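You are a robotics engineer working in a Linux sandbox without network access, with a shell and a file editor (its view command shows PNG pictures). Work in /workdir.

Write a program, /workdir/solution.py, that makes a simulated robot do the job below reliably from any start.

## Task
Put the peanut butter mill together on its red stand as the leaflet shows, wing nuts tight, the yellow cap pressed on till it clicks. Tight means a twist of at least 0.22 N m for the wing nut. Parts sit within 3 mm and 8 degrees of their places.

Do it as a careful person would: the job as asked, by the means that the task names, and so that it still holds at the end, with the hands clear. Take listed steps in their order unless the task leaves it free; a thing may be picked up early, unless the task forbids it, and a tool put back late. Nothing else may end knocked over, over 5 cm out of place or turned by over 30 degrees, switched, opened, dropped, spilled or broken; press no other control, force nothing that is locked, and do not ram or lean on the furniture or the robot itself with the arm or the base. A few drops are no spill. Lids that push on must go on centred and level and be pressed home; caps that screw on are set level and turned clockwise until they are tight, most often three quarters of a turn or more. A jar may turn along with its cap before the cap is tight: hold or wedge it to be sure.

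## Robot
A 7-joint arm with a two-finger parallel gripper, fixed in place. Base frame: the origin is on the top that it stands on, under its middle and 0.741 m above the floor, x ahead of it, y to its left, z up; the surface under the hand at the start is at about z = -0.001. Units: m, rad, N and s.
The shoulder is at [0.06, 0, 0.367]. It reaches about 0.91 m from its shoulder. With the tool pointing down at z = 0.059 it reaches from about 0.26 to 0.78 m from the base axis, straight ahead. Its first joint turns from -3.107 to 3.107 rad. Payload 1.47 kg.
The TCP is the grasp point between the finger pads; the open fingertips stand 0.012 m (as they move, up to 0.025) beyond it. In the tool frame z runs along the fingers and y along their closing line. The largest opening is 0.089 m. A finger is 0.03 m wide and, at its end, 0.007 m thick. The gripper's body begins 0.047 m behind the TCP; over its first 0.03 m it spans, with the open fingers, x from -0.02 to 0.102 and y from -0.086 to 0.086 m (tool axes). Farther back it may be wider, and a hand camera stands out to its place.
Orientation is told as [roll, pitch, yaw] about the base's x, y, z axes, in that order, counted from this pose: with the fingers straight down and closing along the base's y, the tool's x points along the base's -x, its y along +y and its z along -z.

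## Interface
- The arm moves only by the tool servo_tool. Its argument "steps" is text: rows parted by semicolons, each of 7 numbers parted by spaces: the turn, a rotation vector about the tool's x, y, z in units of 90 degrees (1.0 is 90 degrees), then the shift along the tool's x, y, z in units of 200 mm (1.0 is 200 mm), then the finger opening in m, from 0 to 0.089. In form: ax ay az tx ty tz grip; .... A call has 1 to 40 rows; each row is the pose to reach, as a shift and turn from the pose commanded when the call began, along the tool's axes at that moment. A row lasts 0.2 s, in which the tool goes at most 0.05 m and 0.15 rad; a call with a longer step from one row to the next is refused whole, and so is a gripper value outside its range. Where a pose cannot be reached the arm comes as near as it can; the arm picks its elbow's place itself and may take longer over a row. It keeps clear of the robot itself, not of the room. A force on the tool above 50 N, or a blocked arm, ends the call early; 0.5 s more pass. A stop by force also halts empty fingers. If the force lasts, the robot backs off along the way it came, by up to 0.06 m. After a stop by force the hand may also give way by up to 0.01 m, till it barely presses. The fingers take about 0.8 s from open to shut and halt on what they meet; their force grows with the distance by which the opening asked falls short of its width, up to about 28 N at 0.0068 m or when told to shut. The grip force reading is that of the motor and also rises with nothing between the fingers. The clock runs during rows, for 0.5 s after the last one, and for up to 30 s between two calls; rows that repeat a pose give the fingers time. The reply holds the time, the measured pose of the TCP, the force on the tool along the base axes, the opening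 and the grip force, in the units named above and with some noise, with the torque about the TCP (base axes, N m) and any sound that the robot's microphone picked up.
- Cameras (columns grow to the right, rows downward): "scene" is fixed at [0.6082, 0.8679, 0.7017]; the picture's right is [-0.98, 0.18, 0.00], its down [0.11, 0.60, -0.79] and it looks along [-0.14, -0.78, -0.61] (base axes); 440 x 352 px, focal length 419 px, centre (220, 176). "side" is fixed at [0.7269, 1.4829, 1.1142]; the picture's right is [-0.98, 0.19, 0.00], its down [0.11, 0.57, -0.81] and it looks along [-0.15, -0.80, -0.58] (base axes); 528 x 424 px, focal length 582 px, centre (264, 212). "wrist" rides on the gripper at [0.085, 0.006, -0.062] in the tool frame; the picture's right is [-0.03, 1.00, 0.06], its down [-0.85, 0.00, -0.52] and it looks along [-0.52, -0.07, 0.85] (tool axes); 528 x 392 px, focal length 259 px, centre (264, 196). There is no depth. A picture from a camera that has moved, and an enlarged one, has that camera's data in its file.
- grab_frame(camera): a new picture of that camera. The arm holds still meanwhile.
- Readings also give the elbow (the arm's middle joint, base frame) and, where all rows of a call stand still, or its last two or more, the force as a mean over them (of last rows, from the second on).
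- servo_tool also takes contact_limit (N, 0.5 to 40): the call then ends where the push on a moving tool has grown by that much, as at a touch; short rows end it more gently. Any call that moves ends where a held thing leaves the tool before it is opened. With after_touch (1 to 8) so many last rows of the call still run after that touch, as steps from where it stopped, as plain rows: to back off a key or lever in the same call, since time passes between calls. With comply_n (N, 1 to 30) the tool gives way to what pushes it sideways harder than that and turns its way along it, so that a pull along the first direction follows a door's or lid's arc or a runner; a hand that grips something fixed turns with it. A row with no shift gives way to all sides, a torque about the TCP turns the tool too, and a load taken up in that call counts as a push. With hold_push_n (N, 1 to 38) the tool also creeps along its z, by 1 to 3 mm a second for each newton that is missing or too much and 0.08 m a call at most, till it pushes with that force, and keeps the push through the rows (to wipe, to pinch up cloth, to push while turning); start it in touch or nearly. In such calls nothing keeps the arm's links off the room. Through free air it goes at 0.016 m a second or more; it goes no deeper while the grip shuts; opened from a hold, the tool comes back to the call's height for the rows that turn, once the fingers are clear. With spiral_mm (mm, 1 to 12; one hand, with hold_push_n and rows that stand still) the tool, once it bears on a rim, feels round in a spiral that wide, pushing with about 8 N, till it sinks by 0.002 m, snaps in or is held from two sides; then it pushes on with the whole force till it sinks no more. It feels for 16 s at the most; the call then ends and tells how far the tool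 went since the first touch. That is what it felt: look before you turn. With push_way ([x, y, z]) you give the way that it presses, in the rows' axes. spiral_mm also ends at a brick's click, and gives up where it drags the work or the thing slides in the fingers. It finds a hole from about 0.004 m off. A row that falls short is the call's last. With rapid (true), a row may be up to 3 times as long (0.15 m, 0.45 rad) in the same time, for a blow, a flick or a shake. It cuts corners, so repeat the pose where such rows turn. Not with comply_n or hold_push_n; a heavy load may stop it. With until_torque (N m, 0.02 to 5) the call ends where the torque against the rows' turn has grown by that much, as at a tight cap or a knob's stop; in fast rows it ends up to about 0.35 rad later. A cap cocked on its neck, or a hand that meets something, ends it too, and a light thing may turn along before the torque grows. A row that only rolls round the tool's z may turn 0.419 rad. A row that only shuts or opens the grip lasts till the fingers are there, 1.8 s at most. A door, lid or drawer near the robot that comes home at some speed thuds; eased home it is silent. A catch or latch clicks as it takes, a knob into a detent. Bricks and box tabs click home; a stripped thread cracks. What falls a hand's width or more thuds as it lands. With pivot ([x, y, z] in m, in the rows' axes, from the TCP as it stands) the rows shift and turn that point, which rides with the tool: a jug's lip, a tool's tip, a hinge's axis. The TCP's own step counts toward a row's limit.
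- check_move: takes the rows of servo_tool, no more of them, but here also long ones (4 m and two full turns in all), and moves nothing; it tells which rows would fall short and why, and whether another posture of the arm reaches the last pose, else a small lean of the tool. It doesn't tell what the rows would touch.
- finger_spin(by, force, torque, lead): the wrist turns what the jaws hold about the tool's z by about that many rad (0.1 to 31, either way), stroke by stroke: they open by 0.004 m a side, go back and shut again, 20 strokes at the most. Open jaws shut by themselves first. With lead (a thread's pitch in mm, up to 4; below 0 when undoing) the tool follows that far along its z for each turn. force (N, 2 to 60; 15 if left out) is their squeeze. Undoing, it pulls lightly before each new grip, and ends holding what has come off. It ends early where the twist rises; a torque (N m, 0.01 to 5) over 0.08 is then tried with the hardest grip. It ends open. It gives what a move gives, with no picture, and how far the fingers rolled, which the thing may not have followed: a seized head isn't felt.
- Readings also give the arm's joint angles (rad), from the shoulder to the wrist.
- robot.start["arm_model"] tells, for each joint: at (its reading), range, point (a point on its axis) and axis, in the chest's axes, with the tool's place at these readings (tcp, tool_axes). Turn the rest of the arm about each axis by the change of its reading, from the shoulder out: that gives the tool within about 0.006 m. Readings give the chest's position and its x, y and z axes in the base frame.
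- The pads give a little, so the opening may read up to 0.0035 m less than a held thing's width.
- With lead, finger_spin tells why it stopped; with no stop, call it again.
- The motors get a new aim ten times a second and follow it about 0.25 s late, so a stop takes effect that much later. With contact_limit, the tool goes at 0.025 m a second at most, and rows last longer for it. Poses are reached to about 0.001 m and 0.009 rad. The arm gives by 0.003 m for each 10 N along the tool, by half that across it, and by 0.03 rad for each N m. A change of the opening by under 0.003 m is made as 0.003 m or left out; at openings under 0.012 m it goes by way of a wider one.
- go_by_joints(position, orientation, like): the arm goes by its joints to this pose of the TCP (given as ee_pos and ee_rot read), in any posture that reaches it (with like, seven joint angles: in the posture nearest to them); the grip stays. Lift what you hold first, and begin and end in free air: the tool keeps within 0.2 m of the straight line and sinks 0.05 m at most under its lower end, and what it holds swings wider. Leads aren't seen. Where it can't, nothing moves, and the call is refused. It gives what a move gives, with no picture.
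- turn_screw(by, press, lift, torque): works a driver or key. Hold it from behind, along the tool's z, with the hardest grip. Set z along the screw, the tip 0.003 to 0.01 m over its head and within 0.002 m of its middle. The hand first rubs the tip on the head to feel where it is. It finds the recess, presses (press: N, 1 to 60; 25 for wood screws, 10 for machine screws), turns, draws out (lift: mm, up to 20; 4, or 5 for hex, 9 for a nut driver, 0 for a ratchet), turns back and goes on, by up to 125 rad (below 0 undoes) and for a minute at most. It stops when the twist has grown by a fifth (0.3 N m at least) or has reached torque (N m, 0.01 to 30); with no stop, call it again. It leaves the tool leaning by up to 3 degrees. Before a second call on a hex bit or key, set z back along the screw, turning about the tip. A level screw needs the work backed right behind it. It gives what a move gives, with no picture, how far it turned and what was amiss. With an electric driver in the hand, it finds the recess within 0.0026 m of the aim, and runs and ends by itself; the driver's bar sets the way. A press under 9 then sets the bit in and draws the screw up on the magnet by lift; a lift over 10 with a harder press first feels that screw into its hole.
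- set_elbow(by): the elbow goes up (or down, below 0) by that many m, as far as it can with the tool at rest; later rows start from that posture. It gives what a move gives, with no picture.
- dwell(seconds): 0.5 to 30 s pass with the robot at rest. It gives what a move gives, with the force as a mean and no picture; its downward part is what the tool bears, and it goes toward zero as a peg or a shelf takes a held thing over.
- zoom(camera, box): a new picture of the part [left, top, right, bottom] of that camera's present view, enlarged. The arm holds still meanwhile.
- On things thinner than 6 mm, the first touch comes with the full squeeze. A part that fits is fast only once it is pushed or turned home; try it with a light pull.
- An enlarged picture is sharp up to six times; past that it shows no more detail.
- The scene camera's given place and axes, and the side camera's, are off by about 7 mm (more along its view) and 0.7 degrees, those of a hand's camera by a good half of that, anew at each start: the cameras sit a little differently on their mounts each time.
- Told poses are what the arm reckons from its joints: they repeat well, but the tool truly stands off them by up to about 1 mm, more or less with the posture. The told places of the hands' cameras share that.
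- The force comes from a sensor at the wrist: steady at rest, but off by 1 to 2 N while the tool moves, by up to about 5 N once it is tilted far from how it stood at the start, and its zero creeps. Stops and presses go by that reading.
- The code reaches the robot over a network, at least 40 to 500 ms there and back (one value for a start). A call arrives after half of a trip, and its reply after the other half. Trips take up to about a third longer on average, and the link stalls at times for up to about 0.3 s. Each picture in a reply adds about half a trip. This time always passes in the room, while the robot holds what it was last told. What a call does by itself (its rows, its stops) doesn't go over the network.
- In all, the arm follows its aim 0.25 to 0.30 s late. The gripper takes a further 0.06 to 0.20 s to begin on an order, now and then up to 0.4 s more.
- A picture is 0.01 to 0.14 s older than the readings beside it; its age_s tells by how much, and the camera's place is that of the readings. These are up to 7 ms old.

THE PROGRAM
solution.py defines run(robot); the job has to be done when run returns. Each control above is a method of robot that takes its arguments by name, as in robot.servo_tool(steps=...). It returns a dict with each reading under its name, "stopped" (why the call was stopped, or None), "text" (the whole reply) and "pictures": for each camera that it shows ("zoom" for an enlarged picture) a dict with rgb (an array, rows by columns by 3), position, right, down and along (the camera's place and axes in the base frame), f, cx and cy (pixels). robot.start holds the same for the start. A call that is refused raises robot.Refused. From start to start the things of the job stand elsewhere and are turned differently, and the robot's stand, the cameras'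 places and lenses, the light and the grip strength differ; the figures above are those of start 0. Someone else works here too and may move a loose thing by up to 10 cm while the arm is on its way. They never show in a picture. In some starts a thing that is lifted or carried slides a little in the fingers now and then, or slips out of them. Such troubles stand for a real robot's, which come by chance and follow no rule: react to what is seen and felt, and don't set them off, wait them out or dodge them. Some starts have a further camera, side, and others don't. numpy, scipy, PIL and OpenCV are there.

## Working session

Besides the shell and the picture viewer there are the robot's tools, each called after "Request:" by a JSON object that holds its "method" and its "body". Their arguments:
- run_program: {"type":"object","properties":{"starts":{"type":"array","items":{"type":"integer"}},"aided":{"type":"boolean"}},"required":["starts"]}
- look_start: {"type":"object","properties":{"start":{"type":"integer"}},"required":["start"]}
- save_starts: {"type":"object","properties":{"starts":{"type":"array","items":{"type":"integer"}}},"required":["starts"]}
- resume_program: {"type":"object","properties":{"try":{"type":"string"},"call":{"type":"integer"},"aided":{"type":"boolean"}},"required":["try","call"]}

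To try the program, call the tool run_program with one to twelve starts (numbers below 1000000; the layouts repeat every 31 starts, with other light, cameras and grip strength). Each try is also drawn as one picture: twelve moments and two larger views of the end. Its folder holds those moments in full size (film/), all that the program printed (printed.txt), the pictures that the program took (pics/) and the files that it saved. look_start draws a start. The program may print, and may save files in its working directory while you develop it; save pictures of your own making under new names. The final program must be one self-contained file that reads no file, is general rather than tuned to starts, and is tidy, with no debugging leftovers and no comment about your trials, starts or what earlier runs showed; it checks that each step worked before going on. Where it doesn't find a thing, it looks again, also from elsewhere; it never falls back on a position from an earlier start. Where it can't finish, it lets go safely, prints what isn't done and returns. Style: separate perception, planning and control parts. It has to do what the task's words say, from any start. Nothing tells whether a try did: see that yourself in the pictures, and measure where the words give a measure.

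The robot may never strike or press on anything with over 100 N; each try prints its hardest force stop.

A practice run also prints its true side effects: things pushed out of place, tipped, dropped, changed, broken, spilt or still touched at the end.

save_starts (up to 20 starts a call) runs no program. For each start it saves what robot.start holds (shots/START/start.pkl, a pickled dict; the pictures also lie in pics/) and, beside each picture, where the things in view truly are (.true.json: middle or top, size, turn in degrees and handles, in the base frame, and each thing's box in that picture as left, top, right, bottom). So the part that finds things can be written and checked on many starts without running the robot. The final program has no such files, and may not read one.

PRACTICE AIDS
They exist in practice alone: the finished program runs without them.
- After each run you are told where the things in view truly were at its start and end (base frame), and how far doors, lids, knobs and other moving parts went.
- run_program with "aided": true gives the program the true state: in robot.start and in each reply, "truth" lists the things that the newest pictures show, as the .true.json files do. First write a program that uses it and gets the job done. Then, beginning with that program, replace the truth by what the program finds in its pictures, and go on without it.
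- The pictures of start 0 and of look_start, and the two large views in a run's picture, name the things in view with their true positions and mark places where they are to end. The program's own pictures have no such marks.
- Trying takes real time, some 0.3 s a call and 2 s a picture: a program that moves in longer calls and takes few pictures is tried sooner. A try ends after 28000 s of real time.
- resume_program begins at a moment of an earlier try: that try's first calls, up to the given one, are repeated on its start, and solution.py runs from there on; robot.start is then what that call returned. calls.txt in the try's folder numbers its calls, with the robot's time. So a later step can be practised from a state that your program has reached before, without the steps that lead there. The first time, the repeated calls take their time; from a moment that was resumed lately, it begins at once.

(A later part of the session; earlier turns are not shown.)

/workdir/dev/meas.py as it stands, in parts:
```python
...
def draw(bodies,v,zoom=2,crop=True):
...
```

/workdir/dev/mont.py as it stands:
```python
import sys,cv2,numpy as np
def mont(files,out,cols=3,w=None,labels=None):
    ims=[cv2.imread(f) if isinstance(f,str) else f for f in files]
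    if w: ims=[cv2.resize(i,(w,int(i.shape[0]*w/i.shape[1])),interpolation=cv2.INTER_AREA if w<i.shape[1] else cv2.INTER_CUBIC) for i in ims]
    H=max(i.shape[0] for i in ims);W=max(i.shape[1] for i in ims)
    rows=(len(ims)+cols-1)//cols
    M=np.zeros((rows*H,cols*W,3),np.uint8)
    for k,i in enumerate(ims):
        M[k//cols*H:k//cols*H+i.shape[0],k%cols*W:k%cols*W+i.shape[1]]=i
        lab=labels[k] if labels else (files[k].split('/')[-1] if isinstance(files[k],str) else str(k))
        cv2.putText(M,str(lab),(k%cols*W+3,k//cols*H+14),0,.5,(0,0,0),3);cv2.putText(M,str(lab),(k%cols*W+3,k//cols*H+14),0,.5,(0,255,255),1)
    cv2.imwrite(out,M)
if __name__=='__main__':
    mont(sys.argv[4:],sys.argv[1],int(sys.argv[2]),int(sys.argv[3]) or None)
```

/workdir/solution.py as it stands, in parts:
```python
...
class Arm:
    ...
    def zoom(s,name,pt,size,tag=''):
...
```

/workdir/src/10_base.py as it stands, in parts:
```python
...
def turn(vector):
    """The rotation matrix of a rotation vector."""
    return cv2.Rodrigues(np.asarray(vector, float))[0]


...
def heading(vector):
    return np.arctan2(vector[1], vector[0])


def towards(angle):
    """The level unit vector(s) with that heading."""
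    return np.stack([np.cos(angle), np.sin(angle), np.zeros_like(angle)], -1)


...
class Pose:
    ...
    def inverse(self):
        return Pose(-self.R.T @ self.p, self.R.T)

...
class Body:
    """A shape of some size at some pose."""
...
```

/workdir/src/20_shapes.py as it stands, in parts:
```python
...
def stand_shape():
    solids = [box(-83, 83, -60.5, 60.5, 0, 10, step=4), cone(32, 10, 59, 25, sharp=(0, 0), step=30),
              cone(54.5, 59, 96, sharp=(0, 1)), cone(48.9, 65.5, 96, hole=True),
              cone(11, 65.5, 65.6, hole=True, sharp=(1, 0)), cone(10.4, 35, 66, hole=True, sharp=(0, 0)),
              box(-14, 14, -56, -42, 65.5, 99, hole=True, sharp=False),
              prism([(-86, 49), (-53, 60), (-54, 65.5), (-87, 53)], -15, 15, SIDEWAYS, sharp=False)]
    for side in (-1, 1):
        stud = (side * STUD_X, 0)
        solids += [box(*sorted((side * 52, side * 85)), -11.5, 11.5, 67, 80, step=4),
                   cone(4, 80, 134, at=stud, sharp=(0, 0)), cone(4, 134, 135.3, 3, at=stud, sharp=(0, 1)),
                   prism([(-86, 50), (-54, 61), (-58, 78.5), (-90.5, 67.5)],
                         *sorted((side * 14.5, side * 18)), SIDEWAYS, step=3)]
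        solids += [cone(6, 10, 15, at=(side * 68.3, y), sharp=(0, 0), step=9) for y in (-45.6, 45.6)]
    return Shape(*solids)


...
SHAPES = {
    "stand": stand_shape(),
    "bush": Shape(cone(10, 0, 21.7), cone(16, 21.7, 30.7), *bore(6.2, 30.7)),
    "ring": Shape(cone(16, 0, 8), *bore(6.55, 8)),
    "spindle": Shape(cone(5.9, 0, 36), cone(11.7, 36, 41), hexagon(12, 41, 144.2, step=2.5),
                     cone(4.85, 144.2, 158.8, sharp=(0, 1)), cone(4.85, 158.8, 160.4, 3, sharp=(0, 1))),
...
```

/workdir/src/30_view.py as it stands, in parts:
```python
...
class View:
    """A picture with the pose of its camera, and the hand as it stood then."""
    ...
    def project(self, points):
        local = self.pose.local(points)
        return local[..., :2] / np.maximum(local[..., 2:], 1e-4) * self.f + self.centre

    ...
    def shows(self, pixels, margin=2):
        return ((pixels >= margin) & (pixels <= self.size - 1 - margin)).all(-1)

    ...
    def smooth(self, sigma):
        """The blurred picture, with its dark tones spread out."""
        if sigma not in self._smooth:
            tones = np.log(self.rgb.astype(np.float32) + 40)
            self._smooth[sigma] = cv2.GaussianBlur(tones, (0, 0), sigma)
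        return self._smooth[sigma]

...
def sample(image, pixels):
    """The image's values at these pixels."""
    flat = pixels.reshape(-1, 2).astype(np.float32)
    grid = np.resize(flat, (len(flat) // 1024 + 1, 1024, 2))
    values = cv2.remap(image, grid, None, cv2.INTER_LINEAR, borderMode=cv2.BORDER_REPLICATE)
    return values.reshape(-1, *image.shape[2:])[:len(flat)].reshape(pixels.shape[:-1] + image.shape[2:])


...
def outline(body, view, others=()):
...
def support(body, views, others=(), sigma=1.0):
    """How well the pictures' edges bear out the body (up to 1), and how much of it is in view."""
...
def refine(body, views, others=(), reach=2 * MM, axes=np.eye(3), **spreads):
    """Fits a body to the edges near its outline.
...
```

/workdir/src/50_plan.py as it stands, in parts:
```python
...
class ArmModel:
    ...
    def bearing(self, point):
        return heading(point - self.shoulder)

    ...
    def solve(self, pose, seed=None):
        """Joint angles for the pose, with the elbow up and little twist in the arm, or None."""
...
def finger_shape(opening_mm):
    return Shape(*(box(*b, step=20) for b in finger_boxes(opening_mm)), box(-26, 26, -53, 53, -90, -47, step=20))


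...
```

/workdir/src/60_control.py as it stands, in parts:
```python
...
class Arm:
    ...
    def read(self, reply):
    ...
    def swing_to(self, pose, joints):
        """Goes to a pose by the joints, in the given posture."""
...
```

View /workdir/v/a.png

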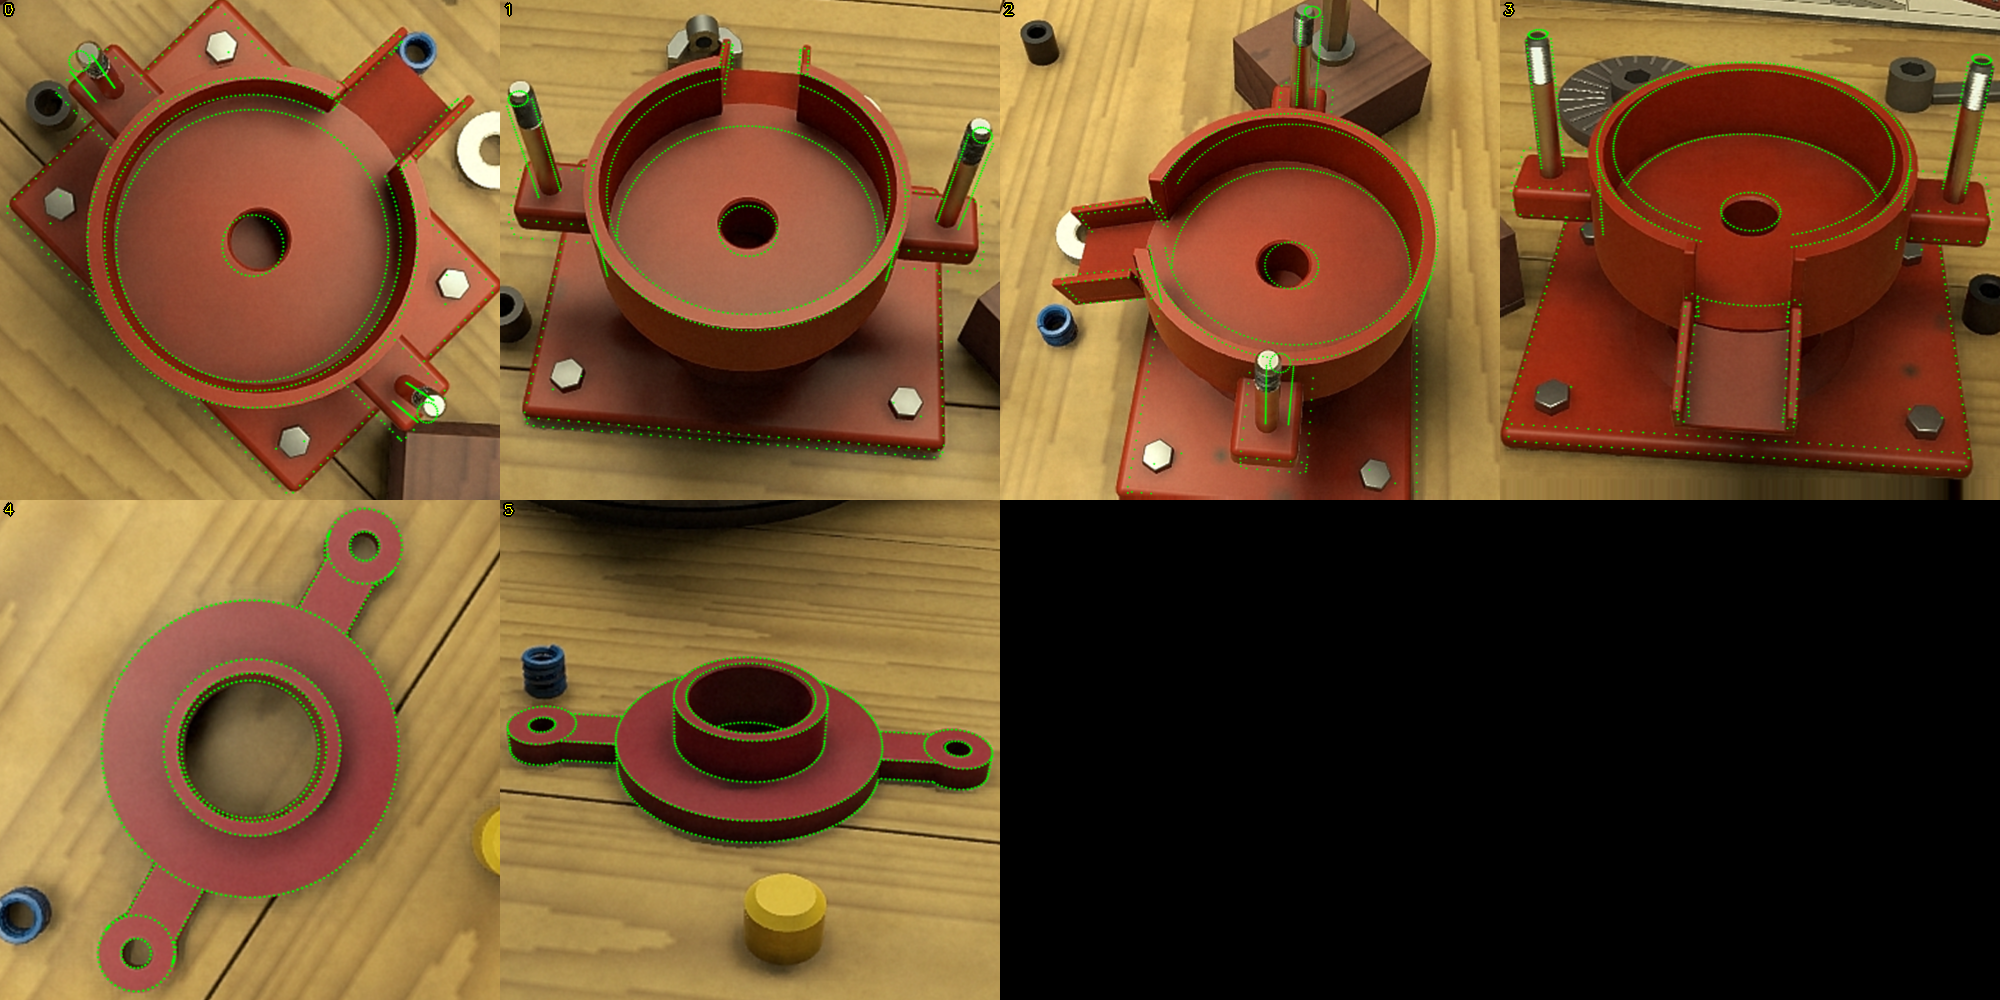

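```bash
cd /workdir && python3 dev/meas.py | head -9; cat > dev/t4.py <<'E'
import time
__name__='x'; exec(open('dev/meas.py').read()); exec(open('src/20_shapes.py').read())
b=Body(SHAPES['stand'],Pose(np.array([.4215,.0154,TZ]),turn(Z*np.radians(-134.3))),S)
vs=V6[9:14]
print(support(b,vs))
b2=refine(b,vs,x=.01,y=.01,yaw=.1,z=.01,scale=.05)
print(support(b2,vs),b2.pose.p*1000,np.degrees(b2.pose.yaw),b2.scale)
mont([draw([b],v) for v in vs[:4]]+[draw([b2],v) for v in vs[:4]],'v/a.png',4)
E
python3 dev/t4.py
```

```text
[421.52  15.42  -8.4 ] -2.344421145234567
hole [ 0.    0.   65.15] studs [ 72.19   0.3  134.93] [-72.18   0.3  135.28]
base corner [83.24 22.17 37.37] [ 82.76 -61.72   7.02] [-84.56 -60.37   7.02] [-83.83  62.24   7.02]
bolt [68.32 45.73 14.76] [-68.3  -45.37  14.91]
spout top end [ 17.98 -89.11  67.42] [-18.06 -89.6   66.54]
spout top root [ 16.49 -58.37  78.36] spout low end [ 16.26 -86.19  50.4 ]
rim gap [ 14.26 -47.17  95.3 ] [ 15.91 -53.63  96.15]
lug [84.79 10.87 79.89] [-83.25   8.51  79.76] stud foot [73.83  0.06 80.83] [ 84.1  -10.13  67.61]
bush mm/px nominal at top 0.2023 at foot 0.2224 [30.09 32.1  31.09] obl 0.2382 34.9
(np.float64(0.4602258390406117), np.float64(0.9800630464133739))
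(np.float64(0.49713502986284414), np.float64(0.9803261887986423)) [421.62  15.21  -7.6 ] -134.38590067962832 0.9969572120054991
```

View /workdir/v/a.png

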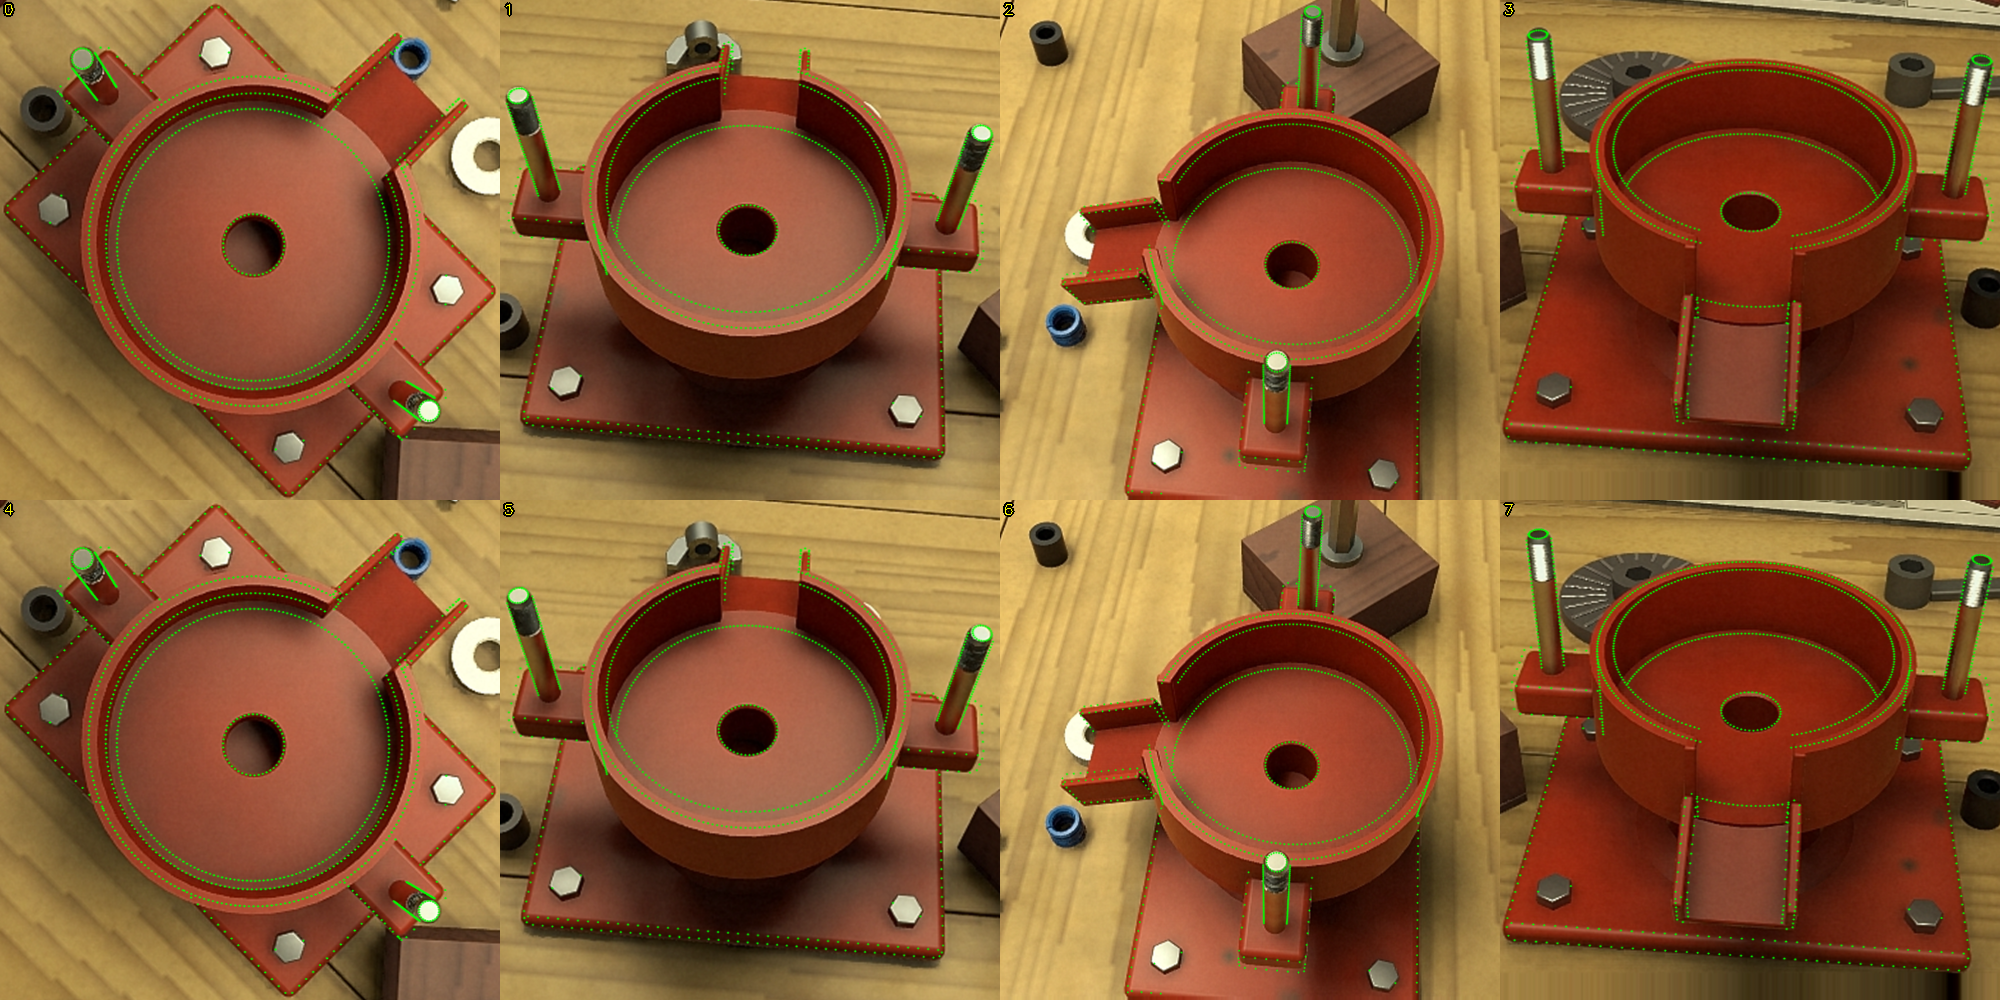

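```bash
cd /workdir && sed -i 's/cone(54.5, 59, 96, sharp=(0, 1)), cone(48.9, 65.5, 96, hole=True)/cone(56, 59, 96, sharp=(0, 1)), cone(51, 65.5, 96, hole=True)/' src/20_shapes.py && python3 dev/meas2.py stand upper
```

```text
shapes 0.1704874038696289
stand 0.61 [0.75 0.98] [422.31  14.85  -8.4 ] -134.3 -134.3 0.89
     (3.0,135.3)>(3.00,135.74) (11.0,65.5)>(10.94,65.27) (51.0,65.5)>(51.72,65.87) (51.0,96.0)>(51.84,95.77) (56.0,96.0)>(56.78,95.98)
upper 0.66 [0.85 0.61] [ 266.48 -154.28   -8.4 ] -130.3 -130 4.78
     (4.55,8.8)>(4.59,9.01) (11.7,0.0)>(11.34,-0.38) (11.7,8.8)>(11.90,8.97) (21.85,0.0)>(21.08,-0.26) (21.85,25.3)>(21.87,25.52) (26.0,8.8)>(25.70,8.65) (26.0,25.3)>(26.02,25.38) (46.0,0.0)>(45.78,-0.23) (46.0,8.8)>(46.04,8.94)
```

View /workdir/v/a.png

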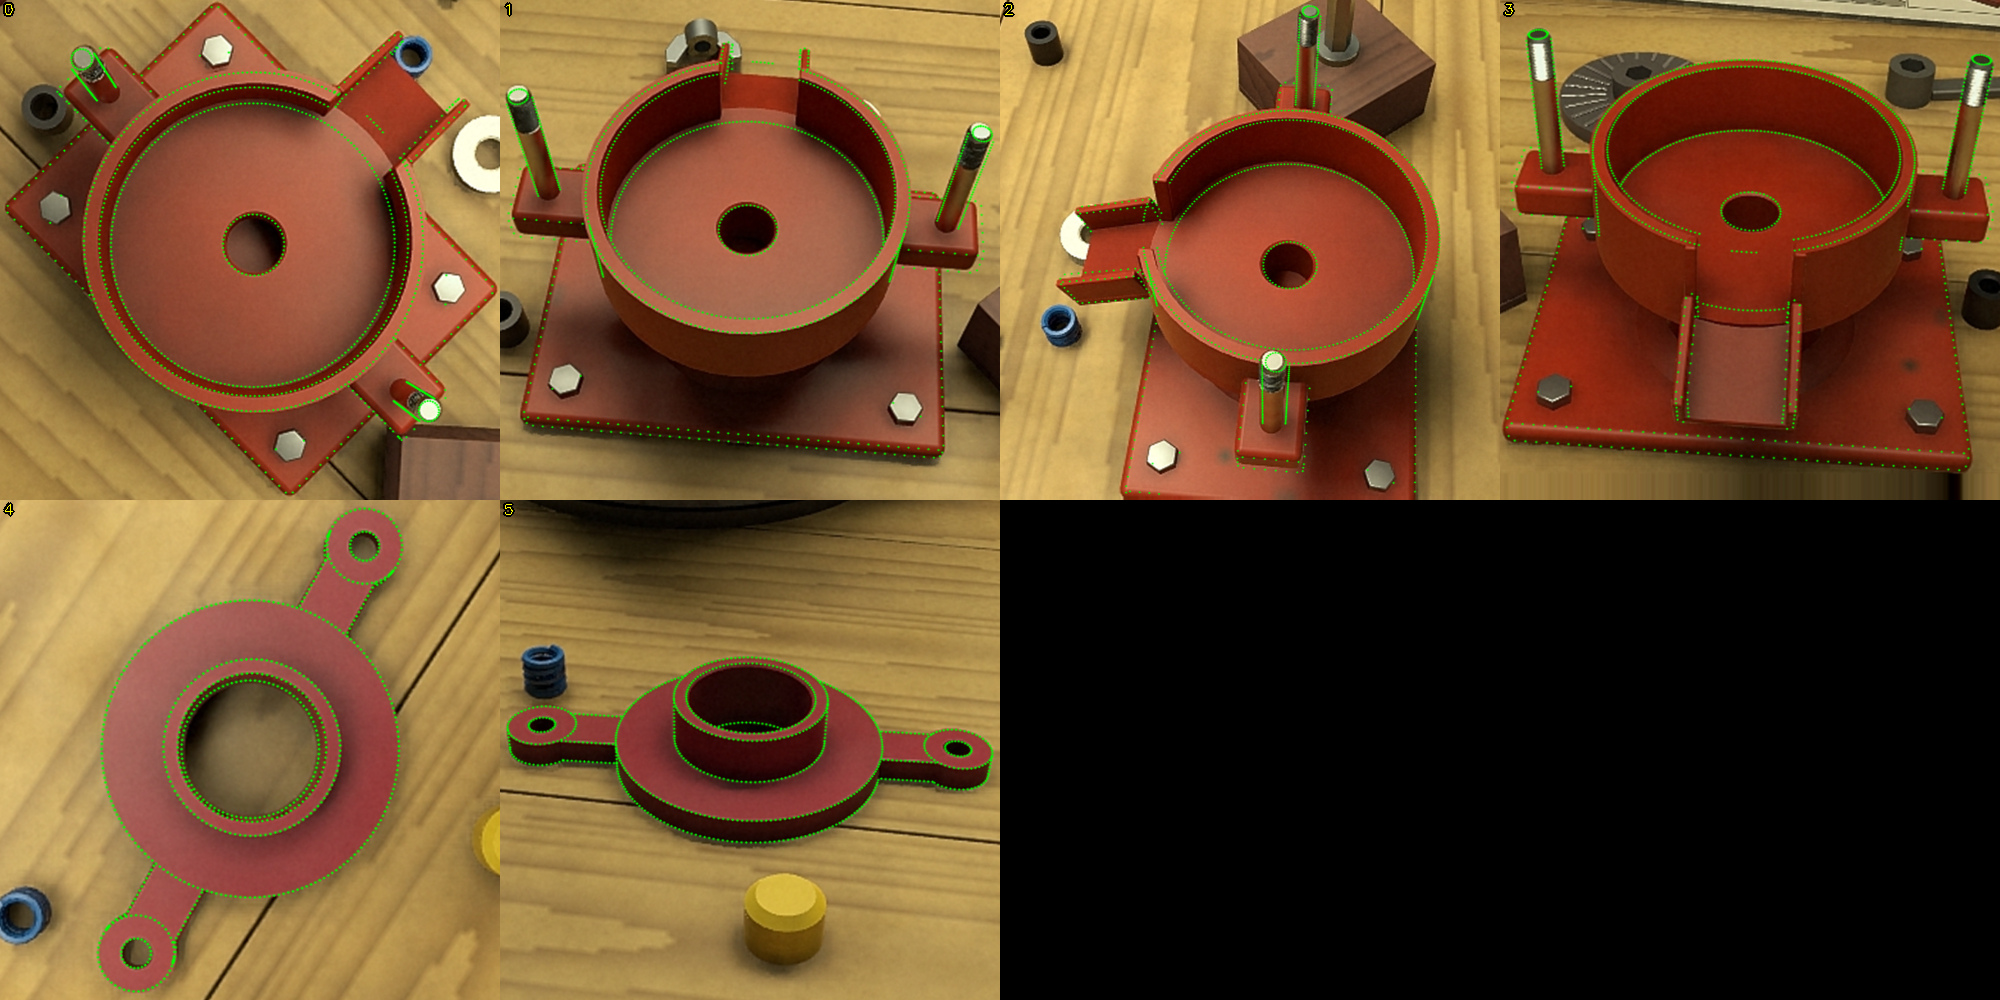

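```bash
cd /workdir && sed -i 's/cone(56, 59, 96, sharp=(0, 1)), cone(51, 65.5, 96, hole=True)/cone(57, 59, 96, sharp=(0, 1)), cone(52, 65.5, 96, hole=True)/; s/box(-14, 14, -56, -42, 65.5/box(-14.5, 14.5, -59, -42, 65.5/' src/20_shapes.py && python3 dev/meas2.py stand; python3 dev/t4.py; python3 - <<'E'
import cv2
a=cv2.imread('/workdir/v/a.png')
cv2.imwrite('/workdir/v/b.png',cv2.resize(a[500:,1000:],None,fx=1.8,fy=1.8,interpolation=cv2.INTER_CUBIC))
E
```

```text
shapes 0.14939141273498535
stand 0.76 [0.83 0.98] [421.67  15.22  -8.4 ] -134.4 -134.3 0.96
     (3.0,135.3)>(2.93,136.02) (11.0,65.5)>(10.65,64.99) (52.0,65.5)>(51.99,66.06) (52.0,96.0)>(51.88,96.05)
(np.float64(0.8247818244050593), np.float64(0.9805397631944495))
(np.float64(0.8282373204904362), np.float64(0.9807568820582864)) [421.67  15.22  -8.13] -134.38038638255236 0.9961767857151187
```

View /workdir/v/b.png

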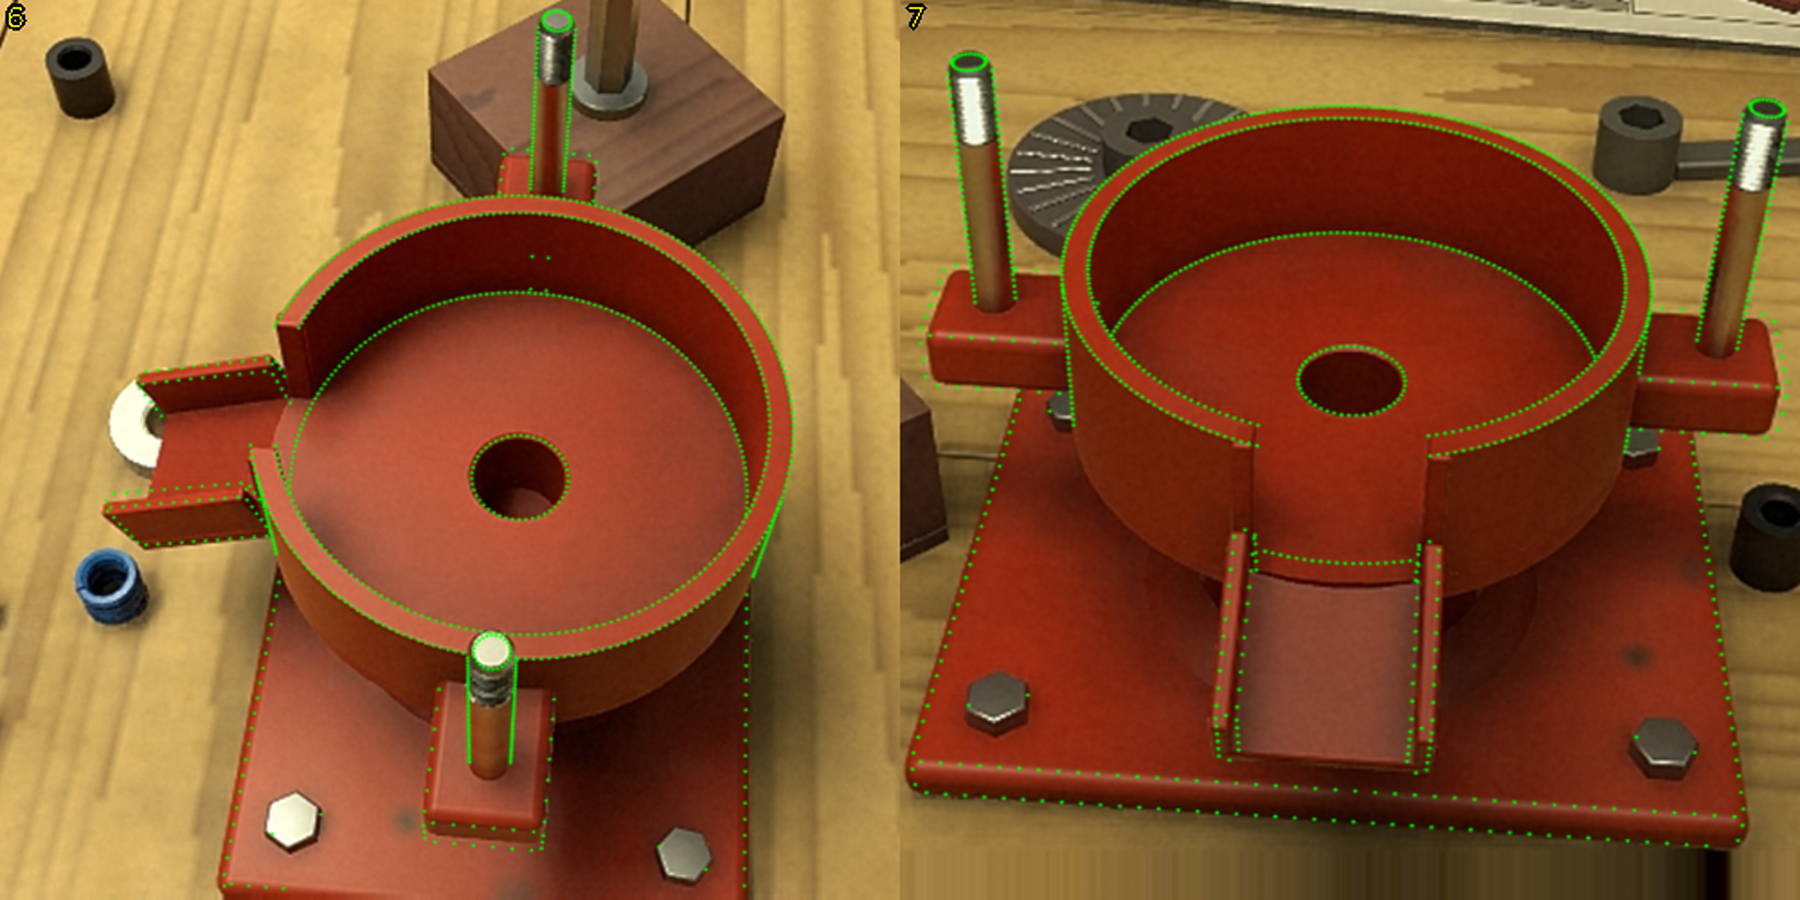

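```bash
cd /workdir && sed -i 's/box(\*sorted((side \* 52, side \* 85)), -11.5, 11.5, 67, 80, step=4)/box(*sorted((side * 54, side * 84.3)), -11, 11, 68, 80, step=4)/; s/cone(52, 65.5, 96, hole=True)/cone(52, 66, 96, hole=True)/; s/cone(11, 65.5, 65.6, hole=True, sharp=(1, 0)), cone(10.4, 35, 66, hole=True, sharp=(0, 0))/cone(10.4, 65, 66, 11.4, hole=True), cone(10.4, 35, 67, hole=True, sharp=(0, 0))/; s/-59, -42, 65.5/-59, -42, 66/; s/cone(4, 80, 134, at=stud, sharp=(0, 0)), cone(4, 134, 135.3, 3,/cone(4, 80, 135, at=stud, sharp=(0, 0)), cone(4, 135, 136, 3,/' src/20_shapes.py && python3 dev/meas2.py stand && python3 dev/t4.py; ls runs/006_start9/pics | head -30; python3 dev/mont.py v/a.png 3 0 $(ls runs/006_start9/pics/*wrist.png | head -9)
```

```text
shapes 0.14144349098205566
stand 0.78 [0.84 0.98] [421.66  15.23  -8.4 ] -134.4 -134.3 0.9
     (3.0,136.0)>(2.93,136.02) (10.4,65.0)>(10.56,64.88) (11.4,66.0)>(11.32,66.23) (52.0,66.0)>(51.99,66.06) (52.0,96.0)>(51.88,96.05)
(np.float64(0.8390545826822966), np.float64(0.9812891176431398))
(np.float64(0.839921885571525), np.float64(0.9815070182052752)) [421.67  15.22  -8.23] -134.36919205849665 0.9958661744238863
000_scene.json
000_scene.png
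000_side.json
000_side.png
000_wrist.json
000_wrist.png
005_wrist.json
005_wrist.png
008_wrist.json
008_wrist.png
012_wrist.json
012_wrist.png
015_wrist.json
015_wrist.png
019_wrist.json
019_wrist.png
023_wrist.json
023_wrist.png
026_wrist.json
026_wrist.png
030_wrist.json
030_wrist.png
034_wrist.json
034_wrist.png
039_zoom.json
039_zoom.png
042_zoom.json
042_zoom.png
046_zoom.json
046_zoom.png
```

View /workdir/v/a.png

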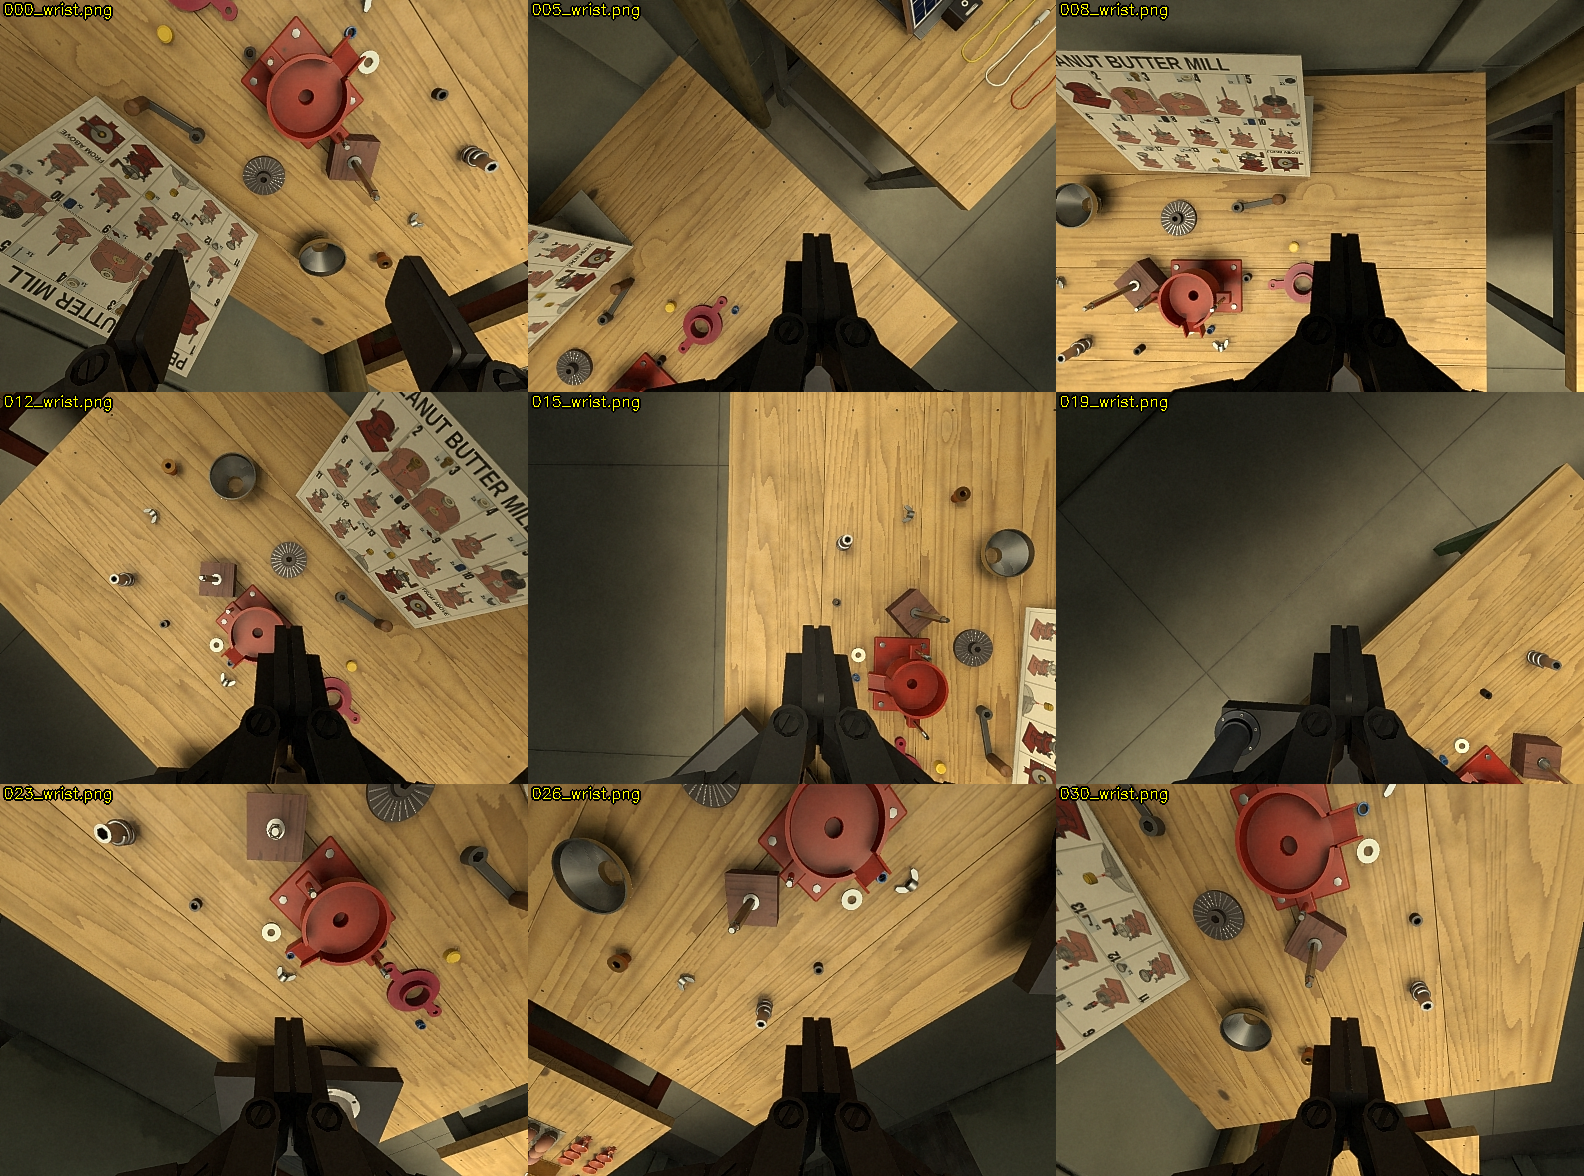

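```bash
cd /workdir && head -12 runs/006_start9/calls.txt | cut -c1-200; grep -c . runs/005_start9/calls.txt; grep -i -m3 check runs/*/calls.txt | cut -c1-200
cat > src/62_eye.py <<'E'
class Eye:
    """The wrist camera."""

    def __init__(self, robot, arm):
        self.robot, self.arm = robot, arm
        self.lens = View(robot.start["pictures"]["wrist"])
        self.told_mount = arm.tool.inverse() @ self.lens.told
        self.correction = Pose()

    @property
    def mount(self):
        return self.told_mount @ self.correction

    def enlarge(self, corner, size):
        box = [int(round(n)) for n in (*corner, *(corner + size))]
        return self.robot.zoom(camera="wrist", box=box)["pictures"]["zoom"]

    def view(self, picture):
        view = View(picture, self.correction)
        view.hand = Body(finger_shape(round(self.arm.width / MM)), view.told @ self.told_mount.inverse())
        return view

    def wide(self):
        return self.view(self.robot.grab_frame(camera="wrist")["pictures"]["wrist"])

    def wide_and_fine(self):
        """The whole view at twice the detail, joined from its quarters."""
        half = self.lens.size // 2
        tiles = [[self.enlarge(half * (column, row), half) for column in (0, 1)] for row in (0, 1)]
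        return self.view({**tiles[0][0], "rgb": np.vstack([np.hstack([t["rgb"] for t in row]) for row in tiles])})

    def close_up(self, points, margin):
        """An enlarged picture that holds these points, with a margin (a length) round them."""
        local = (self.arm.tool @ self.mount).local(np.atleast_2d(points))
        scale = self.lens.f / np.maximum(local[:, 2:], 0.02)
        low, high = ((local[:, :2] - margin) * scale).min(0), ((local[:, :2] + margin) * scale).max(0)
        size = self.lens.size * np.clip(((high - low) / self.lens.size).max(), 1 / 6, 1)
        corner = np.clip(self.lens.centre + (low + high - size) / 2, 0, self.lens.size - size)
        return self.view(self.enlarge(corner, size))


E
cat > dev/harness.py <<'E'
# ---------------------------------------------------------------- dev harness
import pickle, time, traceback, sys, os
np.set_printoptions(precision=2, suppress=True, linewidth=220)
OUT = None
def P(*a):
    print(*a, file=OUT, flush=True)
def mm(v): return np.round(np.asarray(v) * 1000, 1)
class Recorder:
    def __init__(s, robot):
        global OUT
        OUT = open('out.txt', 'w')
        s.robot = robot; s.start = robot.start; s.Refused = robot.Refused; s.n = 0
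        s.file = open('rec.pkl', 'wb'); s.keep('start', {}, robot.start); s.truth = robot.start.get('truth'); s.t0 = time.time(); s.time = 0
    def keep(s, name, kw, r):
        if isinstance(r, dict):
            r = dict(r); r['pictures'] = {k: {**p, 'rgb': cv2.imencode('.png', p['rgb'])[1]} for k, p in (r.get('pictures') or {}).items()}
        pickle.dump((name, kw, r), s.file); s.file.flush()
    def __getattr__(s, name):
        def call(**kw):
            s.n += 1
            try: r = getattr(s.robot, name)(**kw)
            except s.Refused as e:
                s.keep(name, kw, str(e)); P(f'  [{s.n}] REFUSED', name, str(e)[:200]); raise
            s.keep(name, kw, r); s.last = r
            if r.get('truth') is not None: s.truth = r['truth']
            opts = {k: v for k, v in kw.items() if k not in ('steps', 'position', 'orientation', 'like', 'box', 'camera')}
            if 'ee_pos' in r and name not in ('zoom', 'grab_frame'):
                s.time = r['time_s']
                extra = [l for l in r['text'].splitlines() if l.strip() and not l.startswith(('time_s', 'ee_', 'ft_', 'moment', 'grip_w', 'grasp_f', 'joint a', 'elbow', 'chest', 'mean force', 'truth'))]
                P(f'  [{s.n}] {name[:5]} t{r["time_s"]:.0f}', opts or '', mm(r['ee_pos']), 'F', np.round(r['ft_force'], 1), 'M', np.round(r['moment'], 2), 'w', mm(r['grip_width']), r['grasp_force'], ' | '.join(extra)[:420])
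            else: P(f'  [{s.n}] {name}', r['text'][:200].replace('\n', ' ') if name == 'check_move' else '')
            return r
        return call
def run(robot):
    r = Recorder(robot)
    try: main(r)
    except Exception: P(traceback.format_exc()); print(traceback.format_exc()[-600:])
    print('calls', r.n, 'real', round(time.time() - r.t0), 'cpu', round(time.process_time()), 'sim', r.time)
E
cat > dev/build.sh <<'E'
#!/bin/bash
# build.sh            -> final solution.py ;  build.sh dev/x.py -> src + harness + x
cd /workdir
if [ $# = 0 ]; then cat src/*.py > solution.py; else cat src/*.py > solution.py; printf '\nfinal_run = globals().get("run")\n' >> solution.py; cat dev/harness.py "$@" >> solution.py; fi
python3 -m py_compile solution.py && wc -l solution.py
E
chmod +x dev/build.sh
cat > dev/off.py <<'E'
import glob,pickle,sys,time,os
for _f in sorted(glob.glob('/workdir/src/*.py')): exec(compile(open(_f).read(),_f,'exec'))
sys.path.insert(0,'/workdir/dev'); from mont import mont
np.set_printoptions(precision=2,suppress=True,linewidth=220)
def mm(v): return np.round(np.asarray(v)*1000,1)
def rundir(r): return r if os.path.isdir(str(r)) else glob.glob('/workdir/runs/%03d_*'%int(r))[0]
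def load(run):
    out=[]
    with open(rundir(run)+'/rec.pkl','rb') as f:
        while True:
            try: n,kw,r=pickle.load(f)
            except EOFError: break
            if isinstance(r,dict):
                for p in r['pictures'].values(): p['rgb']=cv2.imdecode(p['rgb'],1)
            out.append((n,kw,r))
    return out
class Replay:
    class Refused(Exception): pass
    def __init__(s,rec): s.rec=rec; s.start=rec[0][2]; s.n=0
    def __getattr__(s,name):
        def call(**kw):
            s.n+=1; n,k,r=s.rec[s.n]
            assert n==name,(s.n,n,name)
            if isinstance(r,str): raise s.Refused(r)
            return r
        return call
def draw(bodies,v,zoom=2,crop=True,others=(),size=500,pad=10):
    im=cv2.resize(v.rgb[...,::-1],None,fx=zoom,fy=zoom,interpolation=cv2.INTER_CUBIC); allp=[]
    for b in bodies:
        l=outline(b,v,[o for o in [*bodies,*others] if o is not b]); Q=(l.pixels+.5)*zoom-.5; allp.append((v.project(b.skin)+.5)*zoom)
        for p in Q: cv2.circle(im,tuple(int(x) for x in np.round(p*16)),12,(0,255,0),-1,cv2.LINE_AA,4)
    if crop:
        Q=np.vstack(allp); c=(Q.min(0)+Q.max(0))/2; h=min(2000,(Q.max(0)-Q.min(0)).max()/2+pad)
        im=cv2.resize(cv2.getRectSubPix(im,(int(2*h),int(2*h)),tuple(map(float,np.clip(c,0,np.array(im.shape[1::-1])-1)))),(size,size))
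    return im
E
cat > dev/e6.py <<'E'
def leaning(yaw, lean): return turn(Z * yaw) @ turn(Y * lean) @ TOOL_DOWN
def main(robot):
    arm = Arm(robot); eye = Eye(robot, arm)
    def go(pose):
        q = arm.model.solve(pose)
        if q is None: P('no ik', pose.p); return False
        return arm.swing_to(pose, q)
    def cam_at(p, R): return Pose(p - R @ eye.mount.p, R)
    sh = arm.model.shoulder * [1, 1, 0]
    down = np.arctan2(-eye.mount.R[0, 2], eye.mount.R[2, 2])
    views = []
    for az in (-1.1, -0.55, 0, 0.55, 1.1):
        R = leaning(az + np.pi, down)
        P((R @ eye.mount.R)[:, 2])
        if go(cam_at(sh + 0.48 * towards(az) + 0.6 * Z, R)): views.append(eye.wide_and_fine())
    for az in (1.0, 0, -1.0):
        if go(cam_at(sh + 0.55 * towards(az) + 0.5 * Z, leaning(az + np.pi, 0))): views.append(eye.wide_and_fine())
    g = np.stack(np.meshgrid(np.arange(0, 0.9, 0.005), np.arange(-0.7, 0.7, 0.005), [0.08]), -1)[:, :, 0]
    reds = []
    for v in views:
        px = v.project(g); t = sample(v.smooth(2), px)
        reds.append(np.where(v.shows(px), t[..., 0] - t[..., 1], np.nan))
    red = np.nan_to_num(np.nanmedian(reds, 0)) * (np.isfinite(reds).sum(0) > 2)
    red = cv2.blur(red, (19, 19)); c = g[np.unravel_index(red.argmax(), red.shape)]; P('stand', c)
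    az = arm.model.bearing(c)
    for d in (-2.36, -0.79, 0.79, 2.36):
        R = leaning(az + np.pi + d, 0); a = (R @ eye.mount.R)[:, 2]
        if go(cam_at(c + a * (0.43 - c[2]) / a[2], R)): eye.wide(); eye.close_up(c, 0.105)
    lf = [t for t in robot.truth if t['name'] == 'leaflet'] + [t for t in robot.start['truth'] if t['name'] == 'leaflet']
    if lf:
        L = np.array(lf[0]['centre']); az = heading(L - c)
        R = leaning(az + np.pi, down + 0.8); a = (R @ eye.mount.R)[:, 2]
        if go(cam_at(L + a * (0.45 - L[2]) / a[2], R)): eye.wide_and_fine()
E
dev/build.sh dev/e6.py
```

```text
1 1.2 s servo_tool
2 5.5 s go_by_joints
3 6.6 s dwell
4 6.7 s grab_frame
5 8.5 s go_by_joints
6 9.7 s dwell
7 9.7 s grab_frame
8 12.3 s go_by_joints
9 13.4 s dwell
10 13.4 s grab_frame
11 15.3 s go_by_joints
12 16.4 s dwell
80
runs/004_start31/calls.txt:3 0.4 s check_move
runs/004_start31/calls.txt:9 7.3 s check_move
runs/004_start31/calls.txt:16 13.9 s check_move
943 solution.py
```

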